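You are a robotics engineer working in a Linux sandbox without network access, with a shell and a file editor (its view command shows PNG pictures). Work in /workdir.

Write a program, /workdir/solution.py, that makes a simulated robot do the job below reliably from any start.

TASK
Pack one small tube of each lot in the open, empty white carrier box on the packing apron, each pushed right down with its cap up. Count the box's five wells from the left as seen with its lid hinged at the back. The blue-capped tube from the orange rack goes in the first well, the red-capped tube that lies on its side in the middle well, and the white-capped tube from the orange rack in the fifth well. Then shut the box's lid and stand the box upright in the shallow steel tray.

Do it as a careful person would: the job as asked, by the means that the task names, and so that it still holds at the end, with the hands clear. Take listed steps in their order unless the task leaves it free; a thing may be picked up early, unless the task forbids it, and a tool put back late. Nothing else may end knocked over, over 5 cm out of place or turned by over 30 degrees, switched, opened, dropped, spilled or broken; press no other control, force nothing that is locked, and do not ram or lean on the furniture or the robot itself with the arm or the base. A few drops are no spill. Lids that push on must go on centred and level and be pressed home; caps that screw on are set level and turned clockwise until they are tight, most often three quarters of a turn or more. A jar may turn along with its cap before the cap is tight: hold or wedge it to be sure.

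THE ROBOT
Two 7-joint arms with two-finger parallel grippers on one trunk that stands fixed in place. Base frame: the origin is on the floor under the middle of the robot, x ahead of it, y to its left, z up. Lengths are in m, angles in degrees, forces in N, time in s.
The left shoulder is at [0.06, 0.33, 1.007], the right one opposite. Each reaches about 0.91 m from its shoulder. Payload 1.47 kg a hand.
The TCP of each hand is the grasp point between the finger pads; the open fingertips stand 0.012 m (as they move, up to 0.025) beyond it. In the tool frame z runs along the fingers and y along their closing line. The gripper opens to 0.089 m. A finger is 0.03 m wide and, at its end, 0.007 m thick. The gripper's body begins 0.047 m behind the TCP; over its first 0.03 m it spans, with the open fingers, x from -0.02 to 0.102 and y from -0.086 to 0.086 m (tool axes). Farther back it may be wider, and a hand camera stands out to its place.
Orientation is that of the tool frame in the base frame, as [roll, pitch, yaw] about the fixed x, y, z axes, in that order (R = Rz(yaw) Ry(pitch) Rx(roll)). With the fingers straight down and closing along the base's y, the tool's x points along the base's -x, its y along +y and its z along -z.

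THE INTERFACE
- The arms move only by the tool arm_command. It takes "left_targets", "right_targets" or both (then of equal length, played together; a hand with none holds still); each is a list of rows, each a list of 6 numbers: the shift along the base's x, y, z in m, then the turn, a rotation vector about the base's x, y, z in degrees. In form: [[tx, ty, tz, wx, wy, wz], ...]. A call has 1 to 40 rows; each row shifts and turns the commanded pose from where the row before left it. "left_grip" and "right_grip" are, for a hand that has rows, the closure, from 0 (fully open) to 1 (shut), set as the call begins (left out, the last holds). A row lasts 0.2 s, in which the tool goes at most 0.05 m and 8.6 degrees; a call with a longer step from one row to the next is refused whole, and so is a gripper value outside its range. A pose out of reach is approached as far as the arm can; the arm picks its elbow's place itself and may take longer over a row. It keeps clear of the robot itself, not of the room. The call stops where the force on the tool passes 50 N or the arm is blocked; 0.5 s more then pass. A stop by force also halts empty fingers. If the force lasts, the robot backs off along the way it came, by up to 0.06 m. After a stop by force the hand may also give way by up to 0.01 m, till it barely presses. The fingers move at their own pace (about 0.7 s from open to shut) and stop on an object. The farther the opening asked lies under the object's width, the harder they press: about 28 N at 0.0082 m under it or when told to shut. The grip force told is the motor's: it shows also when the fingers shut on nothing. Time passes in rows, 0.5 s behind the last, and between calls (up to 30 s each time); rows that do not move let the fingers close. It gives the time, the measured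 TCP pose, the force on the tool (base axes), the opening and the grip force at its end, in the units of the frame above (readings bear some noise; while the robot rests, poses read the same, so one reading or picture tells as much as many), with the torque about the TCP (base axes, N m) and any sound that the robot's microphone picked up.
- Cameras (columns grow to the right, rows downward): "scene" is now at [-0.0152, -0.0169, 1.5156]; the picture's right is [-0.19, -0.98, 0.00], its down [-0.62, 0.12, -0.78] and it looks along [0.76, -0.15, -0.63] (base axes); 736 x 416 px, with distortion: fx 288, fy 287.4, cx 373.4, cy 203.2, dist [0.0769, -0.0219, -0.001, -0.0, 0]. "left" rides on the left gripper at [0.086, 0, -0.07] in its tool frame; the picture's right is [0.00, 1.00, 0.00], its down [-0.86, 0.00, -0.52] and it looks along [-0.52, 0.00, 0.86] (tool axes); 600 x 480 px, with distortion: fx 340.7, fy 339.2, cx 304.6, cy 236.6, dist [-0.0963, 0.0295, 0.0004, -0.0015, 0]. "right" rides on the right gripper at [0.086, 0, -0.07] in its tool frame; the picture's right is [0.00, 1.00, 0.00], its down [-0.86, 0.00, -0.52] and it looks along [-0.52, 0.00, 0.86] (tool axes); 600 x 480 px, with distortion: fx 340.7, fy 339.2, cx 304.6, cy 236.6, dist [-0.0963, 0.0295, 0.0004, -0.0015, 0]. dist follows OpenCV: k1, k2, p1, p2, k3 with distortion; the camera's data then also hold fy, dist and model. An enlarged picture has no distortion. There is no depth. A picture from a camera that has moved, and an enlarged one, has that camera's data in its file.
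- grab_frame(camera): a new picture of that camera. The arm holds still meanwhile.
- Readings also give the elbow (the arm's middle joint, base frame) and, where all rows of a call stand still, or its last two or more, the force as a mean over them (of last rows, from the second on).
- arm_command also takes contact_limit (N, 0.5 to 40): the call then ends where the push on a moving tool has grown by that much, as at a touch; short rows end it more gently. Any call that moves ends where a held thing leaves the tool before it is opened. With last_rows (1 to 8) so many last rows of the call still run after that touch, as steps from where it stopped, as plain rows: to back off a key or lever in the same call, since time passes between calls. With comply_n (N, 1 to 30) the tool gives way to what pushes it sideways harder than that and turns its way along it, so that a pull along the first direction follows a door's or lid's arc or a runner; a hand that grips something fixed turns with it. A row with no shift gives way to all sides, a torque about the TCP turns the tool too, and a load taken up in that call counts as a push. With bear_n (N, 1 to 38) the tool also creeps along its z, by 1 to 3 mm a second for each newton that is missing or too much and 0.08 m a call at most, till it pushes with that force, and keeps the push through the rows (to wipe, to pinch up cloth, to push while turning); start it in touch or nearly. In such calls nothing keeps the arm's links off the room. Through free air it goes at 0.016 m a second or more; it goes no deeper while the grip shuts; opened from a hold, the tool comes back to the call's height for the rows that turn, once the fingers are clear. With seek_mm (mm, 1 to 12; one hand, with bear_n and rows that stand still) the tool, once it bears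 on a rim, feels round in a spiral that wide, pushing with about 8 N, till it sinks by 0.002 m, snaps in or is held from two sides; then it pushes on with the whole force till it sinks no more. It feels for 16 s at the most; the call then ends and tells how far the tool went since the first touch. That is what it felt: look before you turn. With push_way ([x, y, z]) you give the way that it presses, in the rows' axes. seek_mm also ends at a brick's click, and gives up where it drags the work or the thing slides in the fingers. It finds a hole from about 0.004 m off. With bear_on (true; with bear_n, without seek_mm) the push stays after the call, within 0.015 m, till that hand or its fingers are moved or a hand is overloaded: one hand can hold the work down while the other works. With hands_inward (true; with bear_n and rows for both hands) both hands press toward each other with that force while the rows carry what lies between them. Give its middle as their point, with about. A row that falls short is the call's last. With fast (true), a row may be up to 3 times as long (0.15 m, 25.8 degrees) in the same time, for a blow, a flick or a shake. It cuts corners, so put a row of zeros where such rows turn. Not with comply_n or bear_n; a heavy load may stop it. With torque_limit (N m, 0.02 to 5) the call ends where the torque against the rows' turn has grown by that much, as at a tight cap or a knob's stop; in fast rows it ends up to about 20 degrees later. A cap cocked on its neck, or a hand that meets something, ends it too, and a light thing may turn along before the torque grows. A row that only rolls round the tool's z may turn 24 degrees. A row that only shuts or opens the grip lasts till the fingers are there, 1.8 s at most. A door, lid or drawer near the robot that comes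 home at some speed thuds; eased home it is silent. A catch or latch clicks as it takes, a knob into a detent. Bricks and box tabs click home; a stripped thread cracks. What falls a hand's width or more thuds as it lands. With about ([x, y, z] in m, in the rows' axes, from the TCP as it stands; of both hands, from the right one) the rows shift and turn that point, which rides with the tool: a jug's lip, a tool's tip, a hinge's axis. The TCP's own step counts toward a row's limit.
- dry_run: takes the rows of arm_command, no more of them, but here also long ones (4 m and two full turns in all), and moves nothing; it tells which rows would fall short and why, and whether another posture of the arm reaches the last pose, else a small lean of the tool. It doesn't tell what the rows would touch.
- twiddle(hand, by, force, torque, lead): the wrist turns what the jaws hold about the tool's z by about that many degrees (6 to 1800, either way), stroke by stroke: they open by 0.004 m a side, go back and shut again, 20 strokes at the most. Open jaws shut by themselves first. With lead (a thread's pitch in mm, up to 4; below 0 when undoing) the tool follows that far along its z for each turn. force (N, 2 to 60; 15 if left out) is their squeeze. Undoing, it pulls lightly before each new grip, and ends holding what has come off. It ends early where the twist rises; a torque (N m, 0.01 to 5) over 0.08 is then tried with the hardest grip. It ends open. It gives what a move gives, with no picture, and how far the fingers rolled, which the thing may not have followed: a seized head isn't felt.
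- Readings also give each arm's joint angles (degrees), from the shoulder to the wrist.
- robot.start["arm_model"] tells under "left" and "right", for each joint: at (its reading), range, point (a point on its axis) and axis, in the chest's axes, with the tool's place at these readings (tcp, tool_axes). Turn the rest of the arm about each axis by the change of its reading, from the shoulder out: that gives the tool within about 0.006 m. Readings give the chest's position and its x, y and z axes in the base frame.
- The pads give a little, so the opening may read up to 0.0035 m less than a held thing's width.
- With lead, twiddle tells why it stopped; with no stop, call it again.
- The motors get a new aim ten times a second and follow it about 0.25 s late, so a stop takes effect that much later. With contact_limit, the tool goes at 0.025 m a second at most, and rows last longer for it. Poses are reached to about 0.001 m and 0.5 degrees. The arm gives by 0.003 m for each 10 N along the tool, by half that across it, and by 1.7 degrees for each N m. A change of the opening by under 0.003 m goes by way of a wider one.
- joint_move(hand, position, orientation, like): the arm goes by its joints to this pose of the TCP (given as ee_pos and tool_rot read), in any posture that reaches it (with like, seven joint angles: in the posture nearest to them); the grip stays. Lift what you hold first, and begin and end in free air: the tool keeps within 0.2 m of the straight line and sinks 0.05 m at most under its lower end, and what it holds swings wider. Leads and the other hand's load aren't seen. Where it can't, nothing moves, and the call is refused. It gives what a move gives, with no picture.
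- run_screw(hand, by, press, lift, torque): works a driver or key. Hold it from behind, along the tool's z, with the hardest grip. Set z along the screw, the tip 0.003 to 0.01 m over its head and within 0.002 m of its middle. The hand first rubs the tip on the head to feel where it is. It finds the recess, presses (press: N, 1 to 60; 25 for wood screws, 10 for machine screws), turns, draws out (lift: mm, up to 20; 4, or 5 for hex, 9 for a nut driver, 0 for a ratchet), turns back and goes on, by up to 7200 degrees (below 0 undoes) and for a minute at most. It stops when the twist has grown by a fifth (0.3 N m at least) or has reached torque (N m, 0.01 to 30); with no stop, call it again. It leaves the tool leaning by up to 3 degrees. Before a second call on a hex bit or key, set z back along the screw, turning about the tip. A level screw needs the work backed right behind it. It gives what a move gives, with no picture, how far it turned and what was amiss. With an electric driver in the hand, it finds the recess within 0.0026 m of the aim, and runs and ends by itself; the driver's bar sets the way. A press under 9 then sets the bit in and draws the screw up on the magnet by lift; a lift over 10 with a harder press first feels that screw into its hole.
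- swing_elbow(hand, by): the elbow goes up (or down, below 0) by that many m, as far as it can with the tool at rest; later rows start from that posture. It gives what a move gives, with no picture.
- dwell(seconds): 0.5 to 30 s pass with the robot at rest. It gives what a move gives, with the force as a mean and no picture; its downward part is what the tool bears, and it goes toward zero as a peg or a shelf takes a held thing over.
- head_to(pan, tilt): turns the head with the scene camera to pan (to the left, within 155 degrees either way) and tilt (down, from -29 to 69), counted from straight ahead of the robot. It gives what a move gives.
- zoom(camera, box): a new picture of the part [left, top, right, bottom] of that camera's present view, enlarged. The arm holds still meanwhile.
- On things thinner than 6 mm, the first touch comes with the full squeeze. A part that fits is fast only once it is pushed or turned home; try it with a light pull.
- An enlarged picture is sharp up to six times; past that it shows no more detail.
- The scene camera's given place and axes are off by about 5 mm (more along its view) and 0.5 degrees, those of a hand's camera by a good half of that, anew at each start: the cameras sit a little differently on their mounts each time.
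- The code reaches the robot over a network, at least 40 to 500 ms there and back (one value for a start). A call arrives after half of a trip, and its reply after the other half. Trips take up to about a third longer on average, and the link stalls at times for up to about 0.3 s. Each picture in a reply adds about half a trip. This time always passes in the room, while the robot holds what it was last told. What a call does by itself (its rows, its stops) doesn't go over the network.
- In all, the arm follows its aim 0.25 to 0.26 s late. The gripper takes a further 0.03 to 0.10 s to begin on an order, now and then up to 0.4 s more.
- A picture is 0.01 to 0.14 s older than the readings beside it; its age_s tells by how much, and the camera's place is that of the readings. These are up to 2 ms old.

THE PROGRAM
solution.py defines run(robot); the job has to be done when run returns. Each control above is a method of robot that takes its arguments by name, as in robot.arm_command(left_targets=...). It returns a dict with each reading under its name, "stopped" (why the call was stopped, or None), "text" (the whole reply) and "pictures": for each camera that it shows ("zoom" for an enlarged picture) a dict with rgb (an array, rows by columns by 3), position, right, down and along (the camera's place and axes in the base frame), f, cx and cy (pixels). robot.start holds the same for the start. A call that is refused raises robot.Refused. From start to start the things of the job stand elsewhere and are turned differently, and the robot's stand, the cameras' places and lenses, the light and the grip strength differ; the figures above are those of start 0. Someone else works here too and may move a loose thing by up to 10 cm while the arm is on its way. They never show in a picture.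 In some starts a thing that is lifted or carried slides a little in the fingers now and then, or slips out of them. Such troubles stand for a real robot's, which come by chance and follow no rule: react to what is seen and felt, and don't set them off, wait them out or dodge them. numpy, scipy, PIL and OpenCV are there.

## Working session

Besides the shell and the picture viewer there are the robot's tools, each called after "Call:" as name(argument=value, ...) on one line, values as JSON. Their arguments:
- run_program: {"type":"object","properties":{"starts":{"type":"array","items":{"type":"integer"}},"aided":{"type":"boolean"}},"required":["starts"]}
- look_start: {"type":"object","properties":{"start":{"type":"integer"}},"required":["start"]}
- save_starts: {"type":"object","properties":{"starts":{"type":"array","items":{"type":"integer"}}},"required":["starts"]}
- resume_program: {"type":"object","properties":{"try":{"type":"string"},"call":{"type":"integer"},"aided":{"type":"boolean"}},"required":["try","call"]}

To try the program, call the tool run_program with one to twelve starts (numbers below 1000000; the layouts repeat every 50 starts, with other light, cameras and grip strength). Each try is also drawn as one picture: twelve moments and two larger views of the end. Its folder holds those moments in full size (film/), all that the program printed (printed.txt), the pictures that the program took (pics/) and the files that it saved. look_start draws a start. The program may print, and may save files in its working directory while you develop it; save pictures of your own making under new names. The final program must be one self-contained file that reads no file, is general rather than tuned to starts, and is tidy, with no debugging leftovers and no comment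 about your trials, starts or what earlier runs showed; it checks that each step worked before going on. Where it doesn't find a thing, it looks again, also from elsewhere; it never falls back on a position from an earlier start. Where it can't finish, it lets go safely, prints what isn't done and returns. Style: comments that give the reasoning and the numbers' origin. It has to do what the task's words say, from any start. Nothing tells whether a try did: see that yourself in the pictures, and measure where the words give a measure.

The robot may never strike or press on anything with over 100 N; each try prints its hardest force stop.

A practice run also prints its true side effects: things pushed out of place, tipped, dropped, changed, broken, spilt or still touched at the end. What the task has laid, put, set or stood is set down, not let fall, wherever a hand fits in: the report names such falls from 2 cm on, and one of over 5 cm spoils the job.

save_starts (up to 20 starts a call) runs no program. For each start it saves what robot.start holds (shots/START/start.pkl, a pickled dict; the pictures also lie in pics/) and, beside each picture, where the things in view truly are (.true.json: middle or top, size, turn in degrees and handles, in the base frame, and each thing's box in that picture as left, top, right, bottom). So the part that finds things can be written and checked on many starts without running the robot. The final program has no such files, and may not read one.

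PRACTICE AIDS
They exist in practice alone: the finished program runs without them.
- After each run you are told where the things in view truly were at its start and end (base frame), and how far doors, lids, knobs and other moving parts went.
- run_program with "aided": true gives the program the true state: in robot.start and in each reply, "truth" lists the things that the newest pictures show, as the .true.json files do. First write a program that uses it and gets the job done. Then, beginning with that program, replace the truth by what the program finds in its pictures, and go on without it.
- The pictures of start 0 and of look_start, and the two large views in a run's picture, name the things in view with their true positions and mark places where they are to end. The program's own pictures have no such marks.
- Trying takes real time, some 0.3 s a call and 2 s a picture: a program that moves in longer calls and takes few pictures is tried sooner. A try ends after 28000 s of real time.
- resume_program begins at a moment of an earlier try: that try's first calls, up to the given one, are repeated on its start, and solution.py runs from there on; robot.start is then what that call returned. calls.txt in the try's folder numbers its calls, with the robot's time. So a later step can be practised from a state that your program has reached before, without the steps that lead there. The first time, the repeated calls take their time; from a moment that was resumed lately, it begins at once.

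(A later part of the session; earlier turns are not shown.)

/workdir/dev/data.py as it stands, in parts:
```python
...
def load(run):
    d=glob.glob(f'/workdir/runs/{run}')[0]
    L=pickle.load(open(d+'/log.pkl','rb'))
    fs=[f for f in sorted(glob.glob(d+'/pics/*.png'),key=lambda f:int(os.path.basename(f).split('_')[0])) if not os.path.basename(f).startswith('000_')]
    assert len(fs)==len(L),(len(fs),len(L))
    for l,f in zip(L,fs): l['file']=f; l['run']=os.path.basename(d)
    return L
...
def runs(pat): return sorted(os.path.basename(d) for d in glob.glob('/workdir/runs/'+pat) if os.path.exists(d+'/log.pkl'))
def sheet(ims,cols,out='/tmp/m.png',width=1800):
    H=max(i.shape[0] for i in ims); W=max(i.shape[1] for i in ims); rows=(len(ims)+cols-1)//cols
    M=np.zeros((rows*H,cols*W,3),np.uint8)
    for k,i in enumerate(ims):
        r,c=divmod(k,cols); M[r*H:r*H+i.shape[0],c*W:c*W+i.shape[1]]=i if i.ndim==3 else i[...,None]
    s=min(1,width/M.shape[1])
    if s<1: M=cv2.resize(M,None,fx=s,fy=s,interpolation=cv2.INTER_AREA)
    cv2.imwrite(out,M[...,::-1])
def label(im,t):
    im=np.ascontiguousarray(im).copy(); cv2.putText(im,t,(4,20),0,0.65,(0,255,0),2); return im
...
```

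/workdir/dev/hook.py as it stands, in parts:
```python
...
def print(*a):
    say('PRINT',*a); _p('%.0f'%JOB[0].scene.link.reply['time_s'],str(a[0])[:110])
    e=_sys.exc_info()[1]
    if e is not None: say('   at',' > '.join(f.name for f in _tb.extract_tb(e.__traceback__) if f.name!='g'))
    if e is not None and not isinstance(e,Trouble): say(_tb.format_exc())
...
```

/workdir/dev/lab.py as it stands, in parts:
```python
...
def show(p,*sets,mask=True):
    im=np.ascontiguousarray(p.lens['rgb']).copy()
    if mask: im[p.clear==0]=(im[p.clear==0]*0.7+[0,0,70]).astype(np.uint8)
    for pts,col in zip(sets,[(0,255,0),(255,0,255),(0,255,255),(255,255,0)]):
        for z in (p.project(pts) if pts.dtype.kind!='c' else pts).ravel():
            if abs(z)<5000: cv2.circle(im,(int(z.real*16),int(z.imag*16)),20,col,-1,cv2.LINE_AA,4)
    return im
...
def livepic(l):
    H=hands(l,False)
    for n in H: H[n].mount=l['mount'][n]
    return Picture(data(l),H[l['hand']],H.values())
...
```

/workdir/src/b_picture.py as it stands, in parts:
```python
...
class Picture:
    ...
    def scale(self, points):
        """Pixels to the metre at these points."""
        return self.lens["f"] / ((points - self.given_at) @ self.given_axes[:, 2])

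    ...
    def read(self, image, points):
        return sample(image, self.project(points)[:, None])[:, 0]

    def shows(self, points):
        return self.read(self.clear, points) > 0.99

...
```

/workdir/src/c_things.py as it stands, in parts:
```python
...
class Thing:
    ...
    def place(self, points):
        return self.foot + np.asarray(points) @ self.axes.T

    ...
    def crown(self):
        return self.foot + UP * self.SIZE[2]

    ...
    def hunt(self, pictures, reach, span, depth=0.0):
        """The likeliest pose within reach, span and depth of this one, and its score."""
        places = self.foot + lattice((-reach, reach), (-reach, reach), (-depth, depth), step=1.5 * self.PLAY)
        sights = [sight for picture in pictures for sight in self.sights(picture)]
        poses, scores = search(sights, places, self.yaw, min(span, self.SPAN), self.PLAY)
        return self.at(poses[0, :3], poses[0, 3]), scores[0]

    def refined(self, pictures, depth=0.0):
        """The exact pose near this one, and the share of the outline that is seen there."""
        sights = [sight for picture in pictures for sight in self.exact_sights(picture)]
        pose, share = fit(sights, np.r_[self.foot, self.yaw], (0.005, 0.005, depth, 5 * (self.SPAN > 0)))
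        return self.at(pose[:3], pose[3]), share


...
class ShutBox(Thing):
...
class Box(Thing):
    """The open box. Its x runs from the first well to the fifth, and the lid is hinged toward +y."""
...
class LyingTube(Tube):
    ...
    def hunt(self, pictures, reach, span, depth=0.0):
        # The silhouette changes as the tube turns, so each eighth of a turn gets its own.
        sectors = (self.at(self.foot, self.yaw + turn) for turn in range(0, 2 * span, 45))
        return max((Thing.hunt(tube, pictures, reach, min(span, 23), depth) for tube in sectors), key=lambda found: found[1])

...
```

View /tmp/m.png

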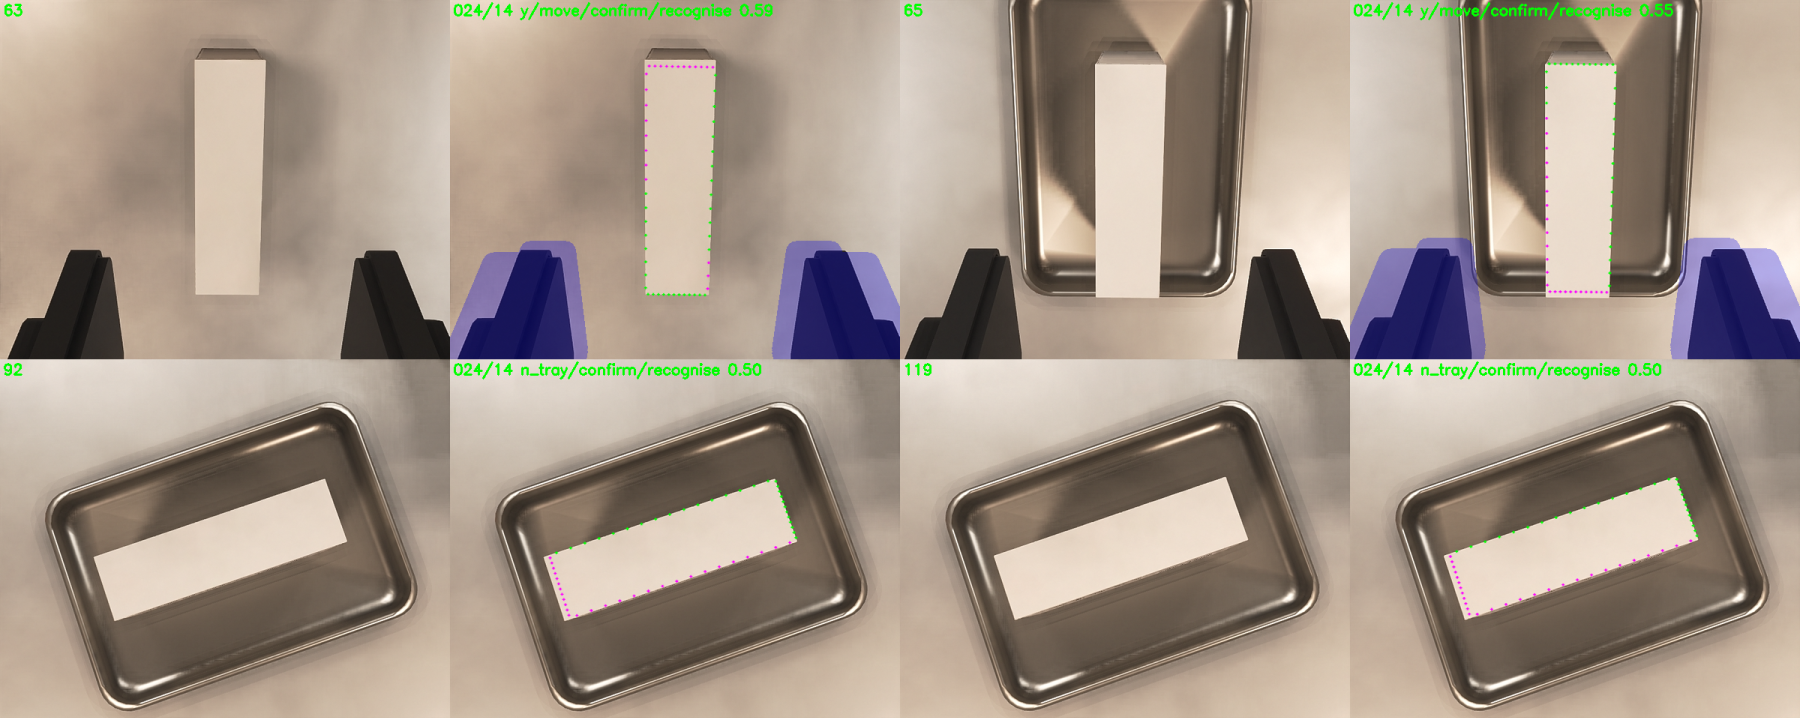

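```bash
cd /workdir; cat > /tmp/o.py <<'E'
exec(open('/workdir/dev/lab.py').read())
for r in runs('02[24]_*'):
    L=load(r)
    for k,l in enumerate(L):
        b=l['things'].get('box')
        if b and b[0]=='ShutBox' and 'confirm' in l['tag']:
            T=l['T']['carrier box']
            t=ShutBox(np.r_[T['centre'][:2],b[1][2]],T['yaw'],'box')
            p=livepic(l)
            if not p.shows(t.crown[None])[0]: continue
            f0,s0=t.hunt([p],0.004,5)[0].refined([p])
            f1,s1=t.hunt([p],0.004,5,0.006)[0].refined([p],0.006)
            if s1<0.5: continue
            print(r,k,l['hand'],'table %.4f'%l['table'],'dist %.3f'%(p.lens['f']/p.scale(t.crown)),'s0 %.2f s1 %.2f'%(s0,s1),'dz %.1f'%(1000*(f1.foot[2]-t.foot[2])),'e0',1000*(f0.foot-t.foot)[:2],'e1',1000*(f1.foot-t.foot)[:2], T['size'], l['T'].get('box lid',{}).get('centre'))
E
python3 /tmp/o.py; grep studied runs/02[24]_*/say.txt | cut -c1-170
```

```text
022_start1 52 right table 0.8202 dist 0.198 s0 1.00 s1 1.00 dz -0.2 e0 [-0.66  0.45] e1 [-0.65  0.4 ] [0.08, 0.022, 0.051] [0.618, -0.16, 0.871]
022_start1 54 right table 0.8202 dist 0.199 s0 1.00 s1 1.00 dz 0.3 e0 [0.47 0.76] e1 [0.49 0.86] [0.08, 0.022, 0.051] [0.574, -0.356, 0.875]
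022_start1 55 right table 0.8202 dist 0.214 s0 1.00 s1 1.00 dz 0.6 e0 [0.25 0.5 ] e1 [0.2  0.51] [0.08, 0.022, 0.051] [0.574, -0.356, 0.875]
022_start1 56 right table 0.8202 dist 0.214 s0 1.00 s1 1.00 dz 0.5 e0 [0.26 0.49] e1 [0.21 0.49] [0.08, 0.022, 0.051] [0.574, -0.356, 0.875]
022_start4 58 left table 0.8199 dist 0.200 s0 1.00 s1 1.00 dz 0.5 e0 [ 0.1  -0.75] e1 [ 0.09 -0.9 ] [0.08, 0.022, 0.051] [0.68, 0.0, 0.871]
022_start4 60 left table 0.8199 dist 0.199 s0 0.96 s1 0.96 dz 0.6 e0 [ 0.55 -0.26] e1 [ 0.57 -0.43] [0.08, 0.022, 0.051] [0.564, -0.181, 0.875]
022_start4 61 right table 0.8199 dist 0.212 s0 1.00 s1 1.00 dz 0.7 e0 [ 0.37 -0.08] e1 [ 0.32 -0.11] [0.08, 0.022, 0.051] [0.564, -0.181, 0.875]
022_start4 62 right table 0.8199 dist 0.212 s0 1.00 s1 1.00 dz 0.6 e0 [ 0.36 -0.15] e1 [ 0.32 -0.17] [0.08, 0.022, 0.051] [0.564, -0.181, 0.875]
022_start6 50 right table 0.8200 dist 0.200 s0 1.00 s1 1.00 dz -0.2 e0 [-0.51  0.3 ] e1 [-0.51  0.23] [0.08, 0.022, 0.051] [0.627, -0.161, 0.871]
022_start6 52 right table 0.8200 dist 0.198 s0 0.98 s1 0.98 dz -0.1 e0 [-0.51 -0.27] e1 [-0.53 -0.27] [0.08, 0.022, 0.051] [0.588, -0.327, 0.875]
022_start6 53 right table 0.8200 dist 0.216 s0 1.00 s1 1.00 dz 0.4 e0 [-0.8  -0.27] e1 [-0.83 -0.27] [0.08, 0.022, 0.051] [0.588, -0.327, 0.875]
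022_start6 54 right table 0.8200 dist 0.216 s0 1.00 s1 1.00 dz 0.3 e0 [-0.74 -0.37] e1 [-0.76 -0.36] [0.08, 0.022, 0.051] [0.588, -0.327, 0.875]
022_start8 51 right table 0.8197 dist 0.197 s0 1.00 s1 1.00 dz 0.6 e0 [-0.28  0.33] e1 [-0.28  0.52] [0.08, 0.022, 0.051] [0.629, 0.049, 0.871]
022_start8 53 right table 0.8197 dist 0.198 s0 0.96 s1 0.96 dz 0.7 e0 [ 0.3  -0.11] e1 [ 0.48 -0.02] [0.08, 0.022, 0.051] [0.536, -0.327, 0.875]
022_start8 54 right table 0.8197 dist 0.214 s0 0.84 s1 1.00 dz 1.6 e0 [-0.13  0.12] e1 [-0.08  0.21] [0.08, 0.022, 0.051] [0.536, -0.327, 0.875]
022_start8 55 right table 0.8197 dist 0.214 s0 1.00 s1 1.00 dz 1.3 e0 [-0.07  0.15] e1 [-0.09  0.18] [0.08, 0.022, 0.051] [0.536, -0.327, 0.875]
024_start0 56 right table 0.8202 dist 0.202 s0 1.00 s1 1.00 dz 0.4 e0 [-0.09 -0.48] e1 [-0.09 -0.37] [0.08, 0.022, 0.051] [0.679, -0.042, 0.871]
024_start0 57 right table 0.8202 dist 0.141 s0 0.38 s1 0.53 dz 6.9 e0 [1.78 4.48] e1 [-7.17  0.49] [0.08, 0.022, 0.051] [0.718, -0.344, 0.907]
024_start0 58 right table 0.8202 dist 0.198 s0 0.98 s1 0.98 dz 0.3 e0 [-0.31 -0.41] e1 [-0.22 -0.38] [0.08, 0.022, 0.051] [0.717, -0.345, 0.875]
024_start0 59 right table 0.8202 dist 0.215 s0 1.00 s1 1.00 dz 0.7 e0 [-0.86 -0.58] e1 [-0.91 -0.58] [0.08, 0.022, 0.051] [0.717, -0.345, 0.875]
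024_start0 60 right table 0.8202 dist 0.215 s0 1.00 s1 1.00 dz 0.5 e0 [-0.86 -0.62] e1 [-0.88 -0.62] [0.08, 0.022, 0.051] [0.717, -0.345, 0.875]
024_start10 51 right table 0.8201 dist 0.196 s0 1.00 s1 1.00 dz -0.4 e0 [ 0.23 -0.21] e1 [ 0.21 -0.36] [0.08, 0.022, 0.051] [0.622, -0.158, 0.871]
024_start10 52 right table 0.8201 dist 0.138 s0 0.36 s1 0.52 dz 6.3 e0 [-7.57 -4.47] e1 [-6.36 -3.52] [0.08, 0.022, 0.051] [0.61, -0.362, 0.905]
024_start10 53 right table 0.8201 dist 0.196 s0 1.00 s1 1.00 dz -0.3 e0 [0.44 0.49] e1 [0.37 0.42] [0.08, 0.022, 0.051] [0.612, -0.36, 0.875]
024_start10 54 right table 0.8201 dist 0.212 s0 1.00 s1 1.00 dz 0.1 e0 [0.61 0.26] e1 [0.61 0.26] [0.08, 0.022, 0.051] [0.612, -0.36, 0.875]
024_start10 55 right table 0.8201 dist 0.212 s0 1.00 s1 1.00 dz -0.0 e0 [0.59 0.2 ] e1 [0.59 0.2 ] [0.08, 0.022, 0.051] [0.612, -0.36, 0.875]
024_start11 65 right table 0.8201 dist 0.198 s0 1.00 s1 1.00 dz 0.1 e0 [ 0.34 -0.45] e1 [ 0.34 -0.4 ] [0.08, 0.022, 0.051] [0.636, 0.039, 0.871]
024_start11 67 right table 0.8201 dist 0.198 s0 1.00 s1 1.00 dz 0.6 e0 [ 0.27 -0.31] e1 [ 0.27 -0.14] [0.08, 0.022, 0.051] [0.5, -0.066, 0.875]
024_start11 68 right table 0.8201 dist 0.214 s0 1.00 s1 1.00 dz 0.6 e0 [ 0.04 -0.17] e1 [-0.01 -0.18] [0.08, 0.022, 0.051] [0.5, -0.066, 0.875]
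024_start11 69 right table 0.8201 dist 0.214 s0 1.00 s1 1.00 dz 0.4 e0 [ 0.02 -0.16] e1 [-0.01 -0.17] [0.08, 0.022, 0.051] [0.5, -0.066, 0.875]
024_start12 56 right table 0.8201 dist 0.198 s0 1.00 s1 1.00 dz 0.7 e0 [0.28 0.03] e1 [0.28 0.23] [0.08, 0.022, 0.051] [0.621, -0.161, 0.871]
024_start12 58 right table 0.8201 dist 0.199 s0 0.98 s1 0.98 dz 0.6 e0 [-0.29 -0.3 ] e1 [-0.15 -0.35] [0.08, 0.022, 0.051] [0.528, 0.031, 0.875]
024_start12 59 right table 0.8201 dist 0.213 s0 0.73 s1 0.93 dz 1.5 e0 [-0.57  0.17] e1 [-0.49 -0.03] [0.08, 0.022, 0.051] [0.528, 0.031, 0.875]
024_start12 60 right table 0.8201 dist 0.213 s0 0.98 s1 0.98 dz 1.1 e0 [-0.36  0.  ] e1 [-0.38 -0.09] [0.08, 0.022, 0.051] [0.528, 0.031, 0.875]
024_start13 78 right table 0.8199 dist 0.199 s0 1.00 s1 1.00 dz 0.7 e0 [-0.21 -0.33] e1 [-0.22 -0.11] [0.08, 0.022, 0.051] [0.633, -0.112, 0.871]
024_start13 80 right table 0.8199 dist 0.199 s0 1.00 s1 1.00 dz 0.7 e0 [0.31 0.35] e1 [0.49 0.37] [0.08, 0.022, 0.051] [0.572, -0.347, 0.875]
024_start13 81 right table 0.8199 dist 0.215 s0 1.00 s1 1.00 dz 0.9 e0 [0.02 0.34] e1 [-0.05  0.34] [0.08, 0.022, 0.051] [0.572, -0.347, 0.875]
024_start13 82 right table 0.8199 dist 0.215 s0 1.00 s1 1.00 dz 0.7 e0 [-0.01  0.3 ] e1 [-0.06  0.29] [0.08, 0.022, 0.051] [0.572, -0.347, 0.875]
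024_start14 63 right table 0.8202 dist 0.196 s0 0.61 s1 1.00 dz 4.8 e0 [0.1  1.78] e1 [-0.1   2.18] [0.08, 0.022, 0.051] [0.631, 0.041, 0.871]
024_start14 65 right table 0.8202 dist 0.198 s0 0.50 s1 1.00 dz 5.2 e0 [0.12 1.36] e1 [ 0.39 -1.5 ] [0.08, 0.022, 0.051] [0.689, -0.425, 0.875]
024_start14 91 right table 0.8202 dist 0.213 s0 0.50 s1 1.00 dz 5.4 e0 [0.63 1.71] e1 [0.14 0.57] [0.08, 0.022, 0.051] [0.689, -0.425, 0.875]
024_start14 92 right table 0.8202 dist 0.213 s0 0.50 s1 1.00 dz 5.2 e0 [0.65 1.66] e1 [0.23 0.56] [0.08, 0.022, 0.051] [0.689, -0.425, 0.875]
024_start14 118 right table 0.8202 dist 0.214 s0 0.50 s1 1.00 dz 5.4 e0 [ 1.19 -0.41] e1 [0.36 0.5 ] [0.08, 0.022, 0.051] [0.689, -0.425, 0.875]
024_start14 119 right table 0.8202 dist 0.214 s0 0.59 s1 1.00 dz 5.3 e0 [0.5  1.59] e1 [0.3  0.49] [0.08, 0.022, 0.051] [0.689, -0.425, 0.875]
024_start3 77 right table 0.8203 dist 0.199 s0 1.00 s1 1.00 dz 0.1 e0 [0.86 0.2 ] e1 [0.86 0.24] [0.08, 0.022, 0.051] [0.681, -0.04, 0.871]
024_start3 79 right table 0.8203 dist 0.199 s0 1.00 s1 1.00 dz -0.0 e0 [ 1.2  -0.13] e1 [ 1.2  -0.13] [0.08, 0.022, 0.051] [0.621, -0.176, 0.875]
024_start3 80 right table 0.8203 dist 0.213 s0 1.00 s1 1.00 dz 0.5 e0 [1.   0.22] e1 [0.97 0.21] [0.08, 0.022, 0.051] [0.621, -0.176, 0.875]
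024_start3 81 right table 0.8203 dist 0.213 s0 1.00 s1 1.00 dz 0.3 e0 [0.94 0.17] e1 [0.92 0.17] [0.08, 0.022, 0.051] [0.621, -0.176, 0.875]
024_start9 61 right table 0.8199 dist 0.200 s0 1.00 s1 1.00 dz -0.0 e0 [0.23 0.25] e1 [0.23 0.24] [0.08, 0.022, 0.051] [0.624, -0.159, 0.871]
024_start9 63 right table 0.8199 dist 0.200 s0 1.00 s1 1.00 dz 0.4 e0 [-0.64  0.1 ] e1 [-0.65  0.22] [0.08, 0.022, 0.051] [0.544, -0.297, 0.875]
024_start9 64 right table 0.8199 dist 0.213 s0 1.00 s1 1.00 dz 0.8 e0 [-0.12  0.11] e1 [-0.18  0.12] [0.08, 0.022, 0.051] [0.544, -0.297, 0.875]
024_start9 65 right table 0.8199 dist 0.213 s0 1.00 s1 1.00 dz 0.4 e0 [-0.14  0.12] e1 [-0.17  0.12] [0.08, 0.022, 0.051] [0.544, -0.297, 0.875]
runs/022_start0/say.txt:  46.9 studied left table 0.8198 [-1.65 -1.59 -3.94] [ 0.05 -0.25  0.03] err [-0.53 -0.26] 0.1 tilt 0 z 0.845
runs/022_start0/say.txt: 134.0 studied right table 0.8198 [ 0.65 -0.81 -2.11] [ 0.35 -0.34  0.02] err [-0.09  0.04] -0.3 tilt 0 z 0.845
runs/022_start0/say.txt: 290.8 studied right table 0.8198 [-0.44 -1.12 -1.95] [ 0.26 -0.02 -0.06] err [-0.4   0.29] -0.0 tilt 0 z 0.845
runs/022_start1/say.txt:  39.1 studied left table 0.8202 [-2.45 -2.55 -7.66] [ 0.1   0.34 -0.01] err [0.06 0.24] 0.2 tilt 0 z 0.845
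runs/022_start1/say.txt: 116.8 studied right table 0.8202 [-0.99  0.1   3.07] [-0.    0.25  0.03] err [-0.34  0.32] 0.3 tilt 0 z 0.845
runs/022_start3/say.txt:  63.0 studied left table 0.8199 [-0.76 -2.27  0.66] [-0.35  0.18 -0.09] err [0.48 0.13] 0.0 tilt 0 z 0.845
runs/022_start3/say.txt: 146.5 studied right table 0.8199 [ 0.54 -1.11  3.76] [-0.12  0.01  0.05] err [ 0.43 -0.1 ] 0.1 tilt 0 z 0.845
runs/022_start4/say.txt:  43.3 studied left table 0.8199 [ 0.58 -2.59 -1.3 ] [-0.14  0.14  0.03] err [ 0.28 -0.29] -0.0 tilt 0 z 0.845
runs/022_start4/say.txt: 132.7 studied right table 0.8199 [ 0.65 -1.25 -0.39] [-0.15  0.08 -0.03] err [ 0.41 -0.13] -0.9 tilt 0 z 0.845
runs/022_start6/say.txt:  43.5 studied left table 0.8200 [ 2.9   0.66 -4.07] [-0.07 -0.05 -0.  ] err [-0.1 -0.4] 0.4 tilt 0 z 0.845
runs/022_start6/say.txt: 100.2 studied right table 0.8200 [-0.87  1.83 -0.39] [-0.17  0.13  0.08] err [-0.43 -0.42] -0.3 tilt 0 z 0.845
runs/022_start8/say.txt:  44.6 studied left table 0.8197 [-0.26  1.5   3.34] [0.23 0.34 0.1 ] err [-0.16 -0.21] 0.3 tilt 0 z 0.845
runs/022_start8/say.txt: 100.4 studied right table 0.8197 [-0.39 -3.59 -4.61] [-0.3  -0.37  0.  ] err [-0.31  0.34] 0.0 tilt 0 z 0.845
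runs/024_start0/say.txt:  48.5 studied left table 0.8202 [-1.63 -1.64 -4.21] [ 0.03 -0.25  0.02] err [-0.53 -0.14] 0.1 tilt 0 z 0.845
runs/024_start0/say.txt: 133.8 studied right table 0.8202 [ 0.04 -1.91 -2.09] [ 0.05 -0.16  0.  ] err [-0.43 -0.04] 0.2 tilt 0 z 0.845
runs/024_start10/say.txt:  45.3 studied left table 0.8201 [0.75 1.1  0.53] [-0.11 -0.06 -0.04] err [ 0.02 -0.21] -0.4 tilt 0 z 0.845
runs/024_start10/say.txt:  94.0 studied right table 0.8201 [ 1.96 -2.36  3.72] [ 0.12 -0.19  0.01] err [ 0.   -1.05] 0.1 tilt 0 z 0.845
runs/024_start11/say.txt:  54.9 studied left table 0.8201 [0.03 0.71 2.72] [ 0.34 -0.2  -0.1 ] err [-0.17 -0.1 ] -0.1 tilt 0 z 0.845
runs/024_start11/say.txt: 109.7 studied right table 0.8201 [-1.2   0.05 -5.56] [-0.15  0.08 -0.08] err [0.42 0.46] 0.7 tilt 0 z 0.845
runs/024_start12/say.txt:  47.3 studied left table 0.8201 [-0.51 -2.05 -2.89] [-0.11  0.32  0.08] err [-0.17 -0.33] 0.0 tilt 0 z 0.845
runs/024_start12/say.txt: 128.6 studied right table 0.8201 [-0.16 -0.4   1.96] [-0.18  0.07 -0.01] err [-0.   -0.21] 0.5 tilt 0 z 0.845
runs/024_start13/say.txt:  51.1 studied left table 0.8199 [1.74 0.3  2.18] [0.2  0.4  0.07] err [ 0.34 -0.27] 0.0 tilt 0 z 0.845
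runs/024_start13/say.txt: 117.6 studied right table 0.8199 [-0.85  0.76  3.08] [-0.   -0.31  0.02] err [0.76 0.44] 0.3 tilt 0 z 0.845
runs/024_start13/say.txt: 222.8 studied right table 0.8199 [-0.31  0.31  2.95] [-0.1  -0.49  0.1 ] err [0.86 0.08] 0.3 tilt 0 z 0.845
runs/024_start14/say.txt:  41.5 studied left table 0.8202 [-1.78  1.04  2.38] [ 0.03  0.08 -0.01] err [0.06 0.05] 0.2 tilt 0 z 0.845
runs/024_start14/say.txt:  89.8 studied right table 0.8202 [-0.9  -1.36  5.11] [ 0.04  0.   -0.02] err [ 0.03 -0.79] -0.2 tilt 0 z 0.845
runs/024_start3/say.txt:  68.5 studied left table 0.8203 [-1.2  -1.4   0.28] [-0.11  0.27 -0.  ] err [0.5  0.09] -0.1 tilt 0 z 0.845
runs/024_start3/say.txt: 149.1 studied right table 0.8203 [ 0.76 -1.01  3.72] [-0.08 -0.06 -0.01] err [0.75 0.6 ] 0.2 tilt 0 z 0.845
runs/024_start9/say.txt:  45.1 studied left table 0.8199 [ 1.75 -0.01  0.44] [ 0.26 -0.07  0.02] err [-0.01 -0.16] 0.2 tilt 0 z 0.845
runs/024_start9/say.txt:  98.5 studied right table 0.8199 [ 0.85 -1.01 -0.05] [0.41 0.23 0.09] err [ 0.17 -0.3 ] 0.0 tilt 0 z 0.845
```

```bash
cd /workdir; sed -n 1,102p runs/024_start14/say.txt | cut -c1-170
```

```text
  11.2 edge 0.4590909090909091
  11.2    #2 survey/recognise Rack rack [0.758, -0.211, 0.829] 90 share 0.71 looks True n1 err [-12.45  -0.54] 179.9 tilt 0 z 0.831
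  11.2    #3 survey/recognise Rack rack [0.77, -0.206, 0.826] -90 share 0.89 looks True n1 err [0.25 4.4 ] 0.4 tilt 0 z 0.831
  11.2    #4 survey/recognise Tray tray [0.686, -0.433, 0.824] -80 share 1.00 looks True n1 err [-0.87 -4.22] 0.3 tilt 0 z 0.828
  11.2    #5 survey/recognise Box box [0.647, 0.092, 0.822] -130 share 1.00 looks True n1 err [ 1.51 -0.79] 0.1 tilt 0 z 0.845
  11.2    #7 survey/recognise StandingTube blue [0.754, -0.237, 0.832] 0 share 1.00 looks True n1 err [-2.53 -0.81] 90.0 tilt 0 z 0.846
  11.2    #8 survey/recognise LyingTube red [0.655, -0.048, 0.82] -97 share 0.93 looks True n1 err [ 2.31 -1.5 ] -96.6 tilt 88 z 0.826
  11.2    #10 survey/recognise StandingTube white [0.754, -0.159, 0.833] 0 share 1.00 looks True n1 err [-2.63 -0.72] 90.0 tilt 0 z 0.846
  41.5    #15 study_box Box box [0.645, 0.091, 0.822] -130 share 1.00 looks True n1 err [ 0.3  -1.59] 0.2 tilt 0 z 0.845
  41.5    #15 study_box Box box [0.644, 0.093, 0.823] -130 share 1.00 looks True n1 err [-1.48 -0.1 ] 0.2 tilt 0 z 0.845
  41.5    #15 study_box Box box [0.645, 0.091, 0.822] -130 share 0.95 looks True n1 err [-0.46 -2.21] 0.2 tilt 0 z 0.845
  41.5    #15 study_box Box box [0.647, 0.092, 0.822] -130 share 1.00 looks True n1 err [ 1.99 -1.01] 0.2 tilt 0 z 0.845
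  41.5    #15 study_box Box box [0.646, 0.091, 0.826] -130 share 0.97 looks True n1 err [ 0.61 -2.08] 0.2 tilt 0 z 0.845
  41.5    #15 study_box Box box [0.645, 0.093, 0.82] -130 share 1.00 looks True n1 err [0.03 0.09] 0.2 tilt 0 z 0.845
  41.5    #15 study_box Box box [0.645, 0.093, 0.82] -130 share 1.00 looks True n1 err [0.1  0.07] 0.2 tilt 0 z 0.845
  41.5    #15 study_box Box box [0.645, 0.093, 0.82] -130 share 0.95 looks True n1 err [ 0.04 -0.  ] 0.2 tilt 0 z 0.845
  41.5    #15 study_box Box box [0.645, 0.093, 0.82] -130 share 1.00 looks True n1 err [-0.01  0.02] 0.2 tilt 0 z 0.845
  41.5    #15 study_box Box box [0.645, 0.093, 0.821] -130 share 1.00 looks True n1 err [0.04 0.02] 0.1 tilt 0 z 0.845
  41.5    #15 study_box Box box [0.645, 0.093, 0.82] -130 share 0.99 looks True n5 err [0.06 0.05] 0.2 tilt 0 z 0.845
  41.5 studied left table 0.8202 [-1.78  1.04  2.38] [ 0.03  0.08 -0.01] err [0.06 0.05] 0.2 tilt 0 z 0.845
  41.5 MOVE box
  50.1    #16 stage/move/confirm/recognise Box box [0.645, 0.093, 0.82] -130 share 0.82 looks True n1 err [0.25 0.26] 0.3 tilt 0 z 0.845
  57.6    took left box opening 0.0793 yaw -40 lean 0 twist -18
  61.5    SET_DOWN left [0.628, 0.04, 0.867] yaw 0 lean 0 twist 27 [42.2, 39.8, -21.2, 78.7, 14.5, 64.3, 19.3]
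  63.1    touch left set_down z 0.8683 [-0.3, -0.4, -0.3]
  66.9    #17 stage/move/confirm/recognise Box box [0.633, 0.041, 0.82] -90 share 0.82 looks True n1 err [-0.04  0.1 ] 0.3 tilt 0 z 0.845
  89.8    #22 study_box Box box [0.632, 0.039, 0.825] -90 share 0.80 looks True n1 err [-0.58 -2.16] -0.3 tilt 0 z 0.845
  89.8    #22 study_box Box box [0.63, 0.043, 0.829] -90 share 1.00 looks True n1 err [-3.19  2.14] -0.3 tilt 0 z 0.845
  89.8    #22 study_box Box box [0.632, 0.039, 0.823] -90 share 0.78 looks True n1 err [-0.58 -2.22] -0.2 tilt 0 z 0.845
  89.8    #22 study_box Box box [0.635, 0.042, 0.812] -90 share 0.90 looks True n1 err [1.68 0.59] -0.2 tilt 0 z 0.845
  89.8    #22 study_box Box box [0.635, 0.038, 0.813] -90 share 0.97 looks True n1 err [ 2.25 -3.16] -0.2 tilt 0 z 0.845
  89.8    #22 study_box Box box [0.633, 0.04, 0.817] -90 share 0.97 looks True n1 err [ 0.12 -1.32] -0.3 tilt 0 z 0.845
  89.8    #22 study_box Box box [0.633, 0.041, 0.823] -90 share 0.95 looks True n1 err [-0.11  0.07] -0.3 tilt 0 z 0.845
  89.8    #22 study_box Box box [0.633, 0.04, 0.82] -90 share 0.75 looks True n1 err [ 0.26 -0.78] -0.1 tilt 0 z 0.845
  89.8    #22 study_box Box box [0.633, 0.042, 0.822] -90 share 0.88 looks True n1 err [0.49 0.7 ] -0.2 tilt 0 z 0.845
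  89.8    #22 study_box Box box [0.633, 0.04, 0.82] -90 share 0.78 looks True n1 err [-0.26 -0.66] -0.3 tilt 0 z 0.845
  89.8    #22 study_box Box box [0.633, 0.04, 0.82] -90 share 0.78 looks True n5 err [ 0.03 -0.79] -0.2 tilt 0 z 0.845
  89.8 studied right table 0.8202 [-0.9  -1.36  5.11] [ 0.04  0.   -0.02] err [ 0.03 -0.79] -0.2 tilt 0 z 0.845
  97.2 PICK blue
 101.6    #23 pick/confirm/recognise StandingTube blue [0.757, -0.236, 0.823] 0 share 0.77 looks True n1 err [-0.47  0.02] 90.0 tilt 0 z 0.846
 104.2    #24 pick/confirm/recognise StandingTube blue [0.757, -0.236, 0.823] 0 share 0.89 looks True n1 err [-0.04  0.35] 90.0 tilt 0 z 0.846
 111.1    took right blue opening 0.0128 yaw -0 lean 30 twist -8
 111.1 INSERT right
 125.2    #26 insert/confirm/recognise Box box [0.633, 0.041, 0.82] -90 share 0.75 looks True n2 err [0.19 0.05] -0.0 tilt 0 z 0.845
 128.5 bottom [-15.39   0.53  58.33] change [ 0.25 -0.25 -0.06]
 134.1    touch right insert z 0.9120 [-0.1, -1.0, -0.3]
 137.0    #30 insert/confirm/recognise Box box [0.633, 0.042, 0.82] -90 share 0.88 looks True n2 err [0.38 0.56] 0.0 tilt 0 z 0.845
 140.3 bottom [-15.63   0.74  58.56] change [-0.25  0.21  0.23]
 147.7    touch right insert z 0.9122 [-1.3, 0.4, 1.5]
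 150.5    #34 insert/confirm/recognise Box box [0.633, 0.041, 0.82] -90 share 0.86 looks True n2 err [0.14 0.23] 0.0 tilt 0 z 0.845
 153.6 bottom [-15.65   0.53  58.55] change [-0.01 -0.21 -0.01]
 169.6 PRESS left blue
 172.6    #37 press/confirm/recognise Box box [0.633, 0.041, 0.82] -90 share 1.00 looks True n1 err [0.21 0.06] 0.8 tilt 0 z 0.845
 172.6    #38 press/recognise StandingTube blue [0.633, 0.071, 0.822] 0 share 0.95 looks True n1 err [-0.51  0.33] 89.0 tilt 0 z 0.845
 180.3    touch left press z 0.8972 [-0.1, -0.6, 0.9]
 184.8 PICK red
 184.8 LAY_READY red
 184.8 MOVE red
 190.0    #39 pick/lay_ready/move/confirm/recognise LyingTube red [0.652, -0.047, 0.82] -96 share 0.70 looks True n1 err [-0.5   0.43] -96.2 tilt 88 z 0.826
 199.0    touch right take z 0.8448 [-0.1, -0.1, 0.6]
 200.9    took right red opening 0.0103 yaw -96 lean 0 twist -121
 210.3    SET_DOWN right [0.604, -0.053, 0.845] yaw 90 lean 0 twist 63 [-18.8, 57.4, 69.5, 86.2, -54.7, 75.2, -33.3]
 212.2    touch right set_down z 0.8470 [-0.5, -0.3, -0.7]
 216.0    #40 pick/lay_ready/move/confirm/recognise LyingTube red [0.605, -0.056, 0.82] 90 share 0.63 looks True n1 err [0.16 2.51] -96.2 tilt 88 z 0.826
 224.1    #41 pick/confirm/recognise LyingTube red [0.605, -0.059, 0.82] 90 share 0.78 looks True n1 err [-0.13  0.32] -95.7 tilt 88 z 0.826
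 227.2    #42 pick/confirm/recognise LyingTube red [0.605, -0.06, 0.82] 90 share 0.77 looks True n1 err [-0.17 -1.14] -95.5 tilt 88 z 0.826
 234.1    touch right take z 0.8454 [0.4, 0.0, 0.7]
 236.2    took right red opening 0.0124 yaw 90 lean 60 twist 67
 236.2 INSERT right
 249.1    #44 insert/confirm/recognise Box box [0.633, 0.041, 0.82] -90 share 0.76 looks True n2 err [0.38 0.05] 0.8 tilt 0 z 0.845
 252.1 bottom [ 9.03  0.42 58.33] change [0.86 1.13 1.54]
 266.1 PRESS left red
 269.8    #47 press/confirm/recognise Box box [0.634, 0.041, 0.82] -90 share 1.00 looks True n1 err [ 0.52 -0.01] 0.1 tilt 0 z 0.845
 269.8    #48 press/recognise StandingTube red [0.634, 0.041, 0.822] 0 share 0.95 looks True n1 err [0.27 0.46] 19.0 tilt 0 z 0.845
 278.8    touch left press z 0.8973 [-0.3, 0.7, 1.0]
 283.5 PICK white
 287.4    #49 pick/confirm/recognise StandingTube white [0.757, -0.158, 0.823] 0 share 0.98 looks True n1 err [0.25 0.44] 90.0 tilt 0 z 0.846
 290.0    #50 pick/confirm/recognise StandingTube white [0.757, -0.157, 0.823] 0 share 1.00 looks True n1 err [-0.01  0.57] 90.0 tilt 0 z 0.846
 294.6    took right white opening 0.0126 yaw 6 lean 30 twist -8
 294.6 INSERT right
 307.0    #52 insert/confirm/recognise Box box [0.633, 0.041, 0.82] -90 share 0.71 looks True n2 err [0.38 0.02] -0.0 tilt 0 z 0.845
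 310.0 bottom [-16.93   0.34  58.72] change [-0.92  0.32  0.9 ]
 315.9    touch right insert z 0.9113 [0.0, -0.8, 0.2]
 318.7    #56 insert/confirm/recognise Box box [0.633, 0.041, 0.82] -90 share 0.66 looks True n2 err [0.36 0.35] 0.1 tilt 0 z 0.845
 321.7 bottom [-16.45   0.07  58.44] change [ 0.47 -0.27 -0.28]
 337.5 PRESS left white
 340.5    #59 press/confirm/recognise Box box [0.633, 0.041, 0.82] -90 share 1.00 looks True n1 err [0.42 0.08] -0.1 tilt 0 z 0.845
 340.5    #60 press/recognise StandingTube white [0.633, 0.012, 0.822] 0 share 0.93 looks True n1 err [0.03 0.08] 103.0 tilt 0 z 0.845
 347.0    touch left press z 0.8974 [-0.8, -0.3, 0.3]
 351.5 SHUT_LID
 355.6    #61 shut_lid/confirm/recognise Box box [0.634, 0.041, 0.82] -90 share 1.00 looks True n1 err [0.67 0.16] -0.1 tilt 0 z 0.845
 363.6    took left box opening 0.0211 yaw -90 lean 55 twist -67
 377.4    touch right shut_lid z 0.8989 [0.0, -0.1, 1.0]
 389.8 STAND_IN_TRAY
 392.4    #62 stand_in_tray/confirm/recognise Tray tray [0.687, -0.427, 0.82] -80 share 0.93 looks True n1 err [-0.2   1.78] 0.2 tilt 0 z 0.828
 392.4 MOVE box
 398.2    #63 stand_in_tray/move/confirm/recognise ShutBox box [0.634, 0.043, 0.82] -91 share 0.61 looks True n1 err [0.12 1.63] 0.3 tilt 0 z 0.845
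 407.4    took right box opening 0.0213 yaw 89 lean 15 twist 57
 420.7    #64 stand_in_tray/move/confirm/recognise Tray tray [0.687, -0.433, 0.82] -79 share 0.68 looks True n1 err [-0.43 -3.68] 1.2 tilt 0 z 0.828
 420.7    SET_DOWN right [0.686, -0.421, 0.876] yaw 280 lean 15 twist -72 [1.9, 32.0, -7.2, 84.4, -12.3, 60.9, 81.7]
 425.4    touch right set_down z 0.8768 [0.1, 0.0, 1.0]
 429.0    #65 stand_in_tray/move/confirm/recognise ShutBox box [0.686, -0.425, 0.824] 100 share 0.50 looks True n1 err [-0.33  1.12] -0.1 tilt 0 z 0.849
```

```bash
cd /workdir; cat > /tmp/o.py <<'E'
exec(open('/workdir/dev/lab.py').read())
L=load('024_start14')
ims=[]
for k in range(18,23):
    l=L[k]; T=l['T']['carrier box']; p=livepic(l)
    t=Box(np.r_[T['centre'][:2],0.82],T['yaw'],'box')
    h=t.hunt([p],0.012,10,0.006)[0]; f,s=h.refined([p],0.01)
    h2=t.hunt([p],0.015,10,0.012)[0]; f2,s2=h2.refined([p],0.01)
    print(k,h.foot*1000,f.foot*1000,s,'|',h2.foot*1000,f2.foot*1000,s2)
    ims.append(label(show(p,f.place(Box.EDGES[:,:3]),f2.place(Box.EDGES[:,:3])),str(k)))
sheet(ims,3)
E
python3 /tmp/o.py
```

```text
18 [632.5  39.  826. ] [632.12  38.74 825.16] 0.8 | [632.5  39.5 832. ] [632.37  39.74 830.45] 1.0
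19 [630.5  42.  826. ] [629.76  42.15 827.39] 0.95 | [630.5  42.  826. ] [629.76  42.15 827.39] 0.95
20 [633.5  39.  826. ] [632.12  38.66 823.53] 0.775 | [635.5  40.  832. ] [634.94  40.12 830.25] 0.925
21 [634.   41.5 814. ] [634.38  41.47 812.36] 0.9 | [634.   41.5 814. ] [634.38  41.47 812.36] 0.9
22 [635.   37.5 814. ] [634.95  37.72 812.59] 0.975 | [635.   37.5 814. ] [634.95  37.72 812.59] 0.975
```

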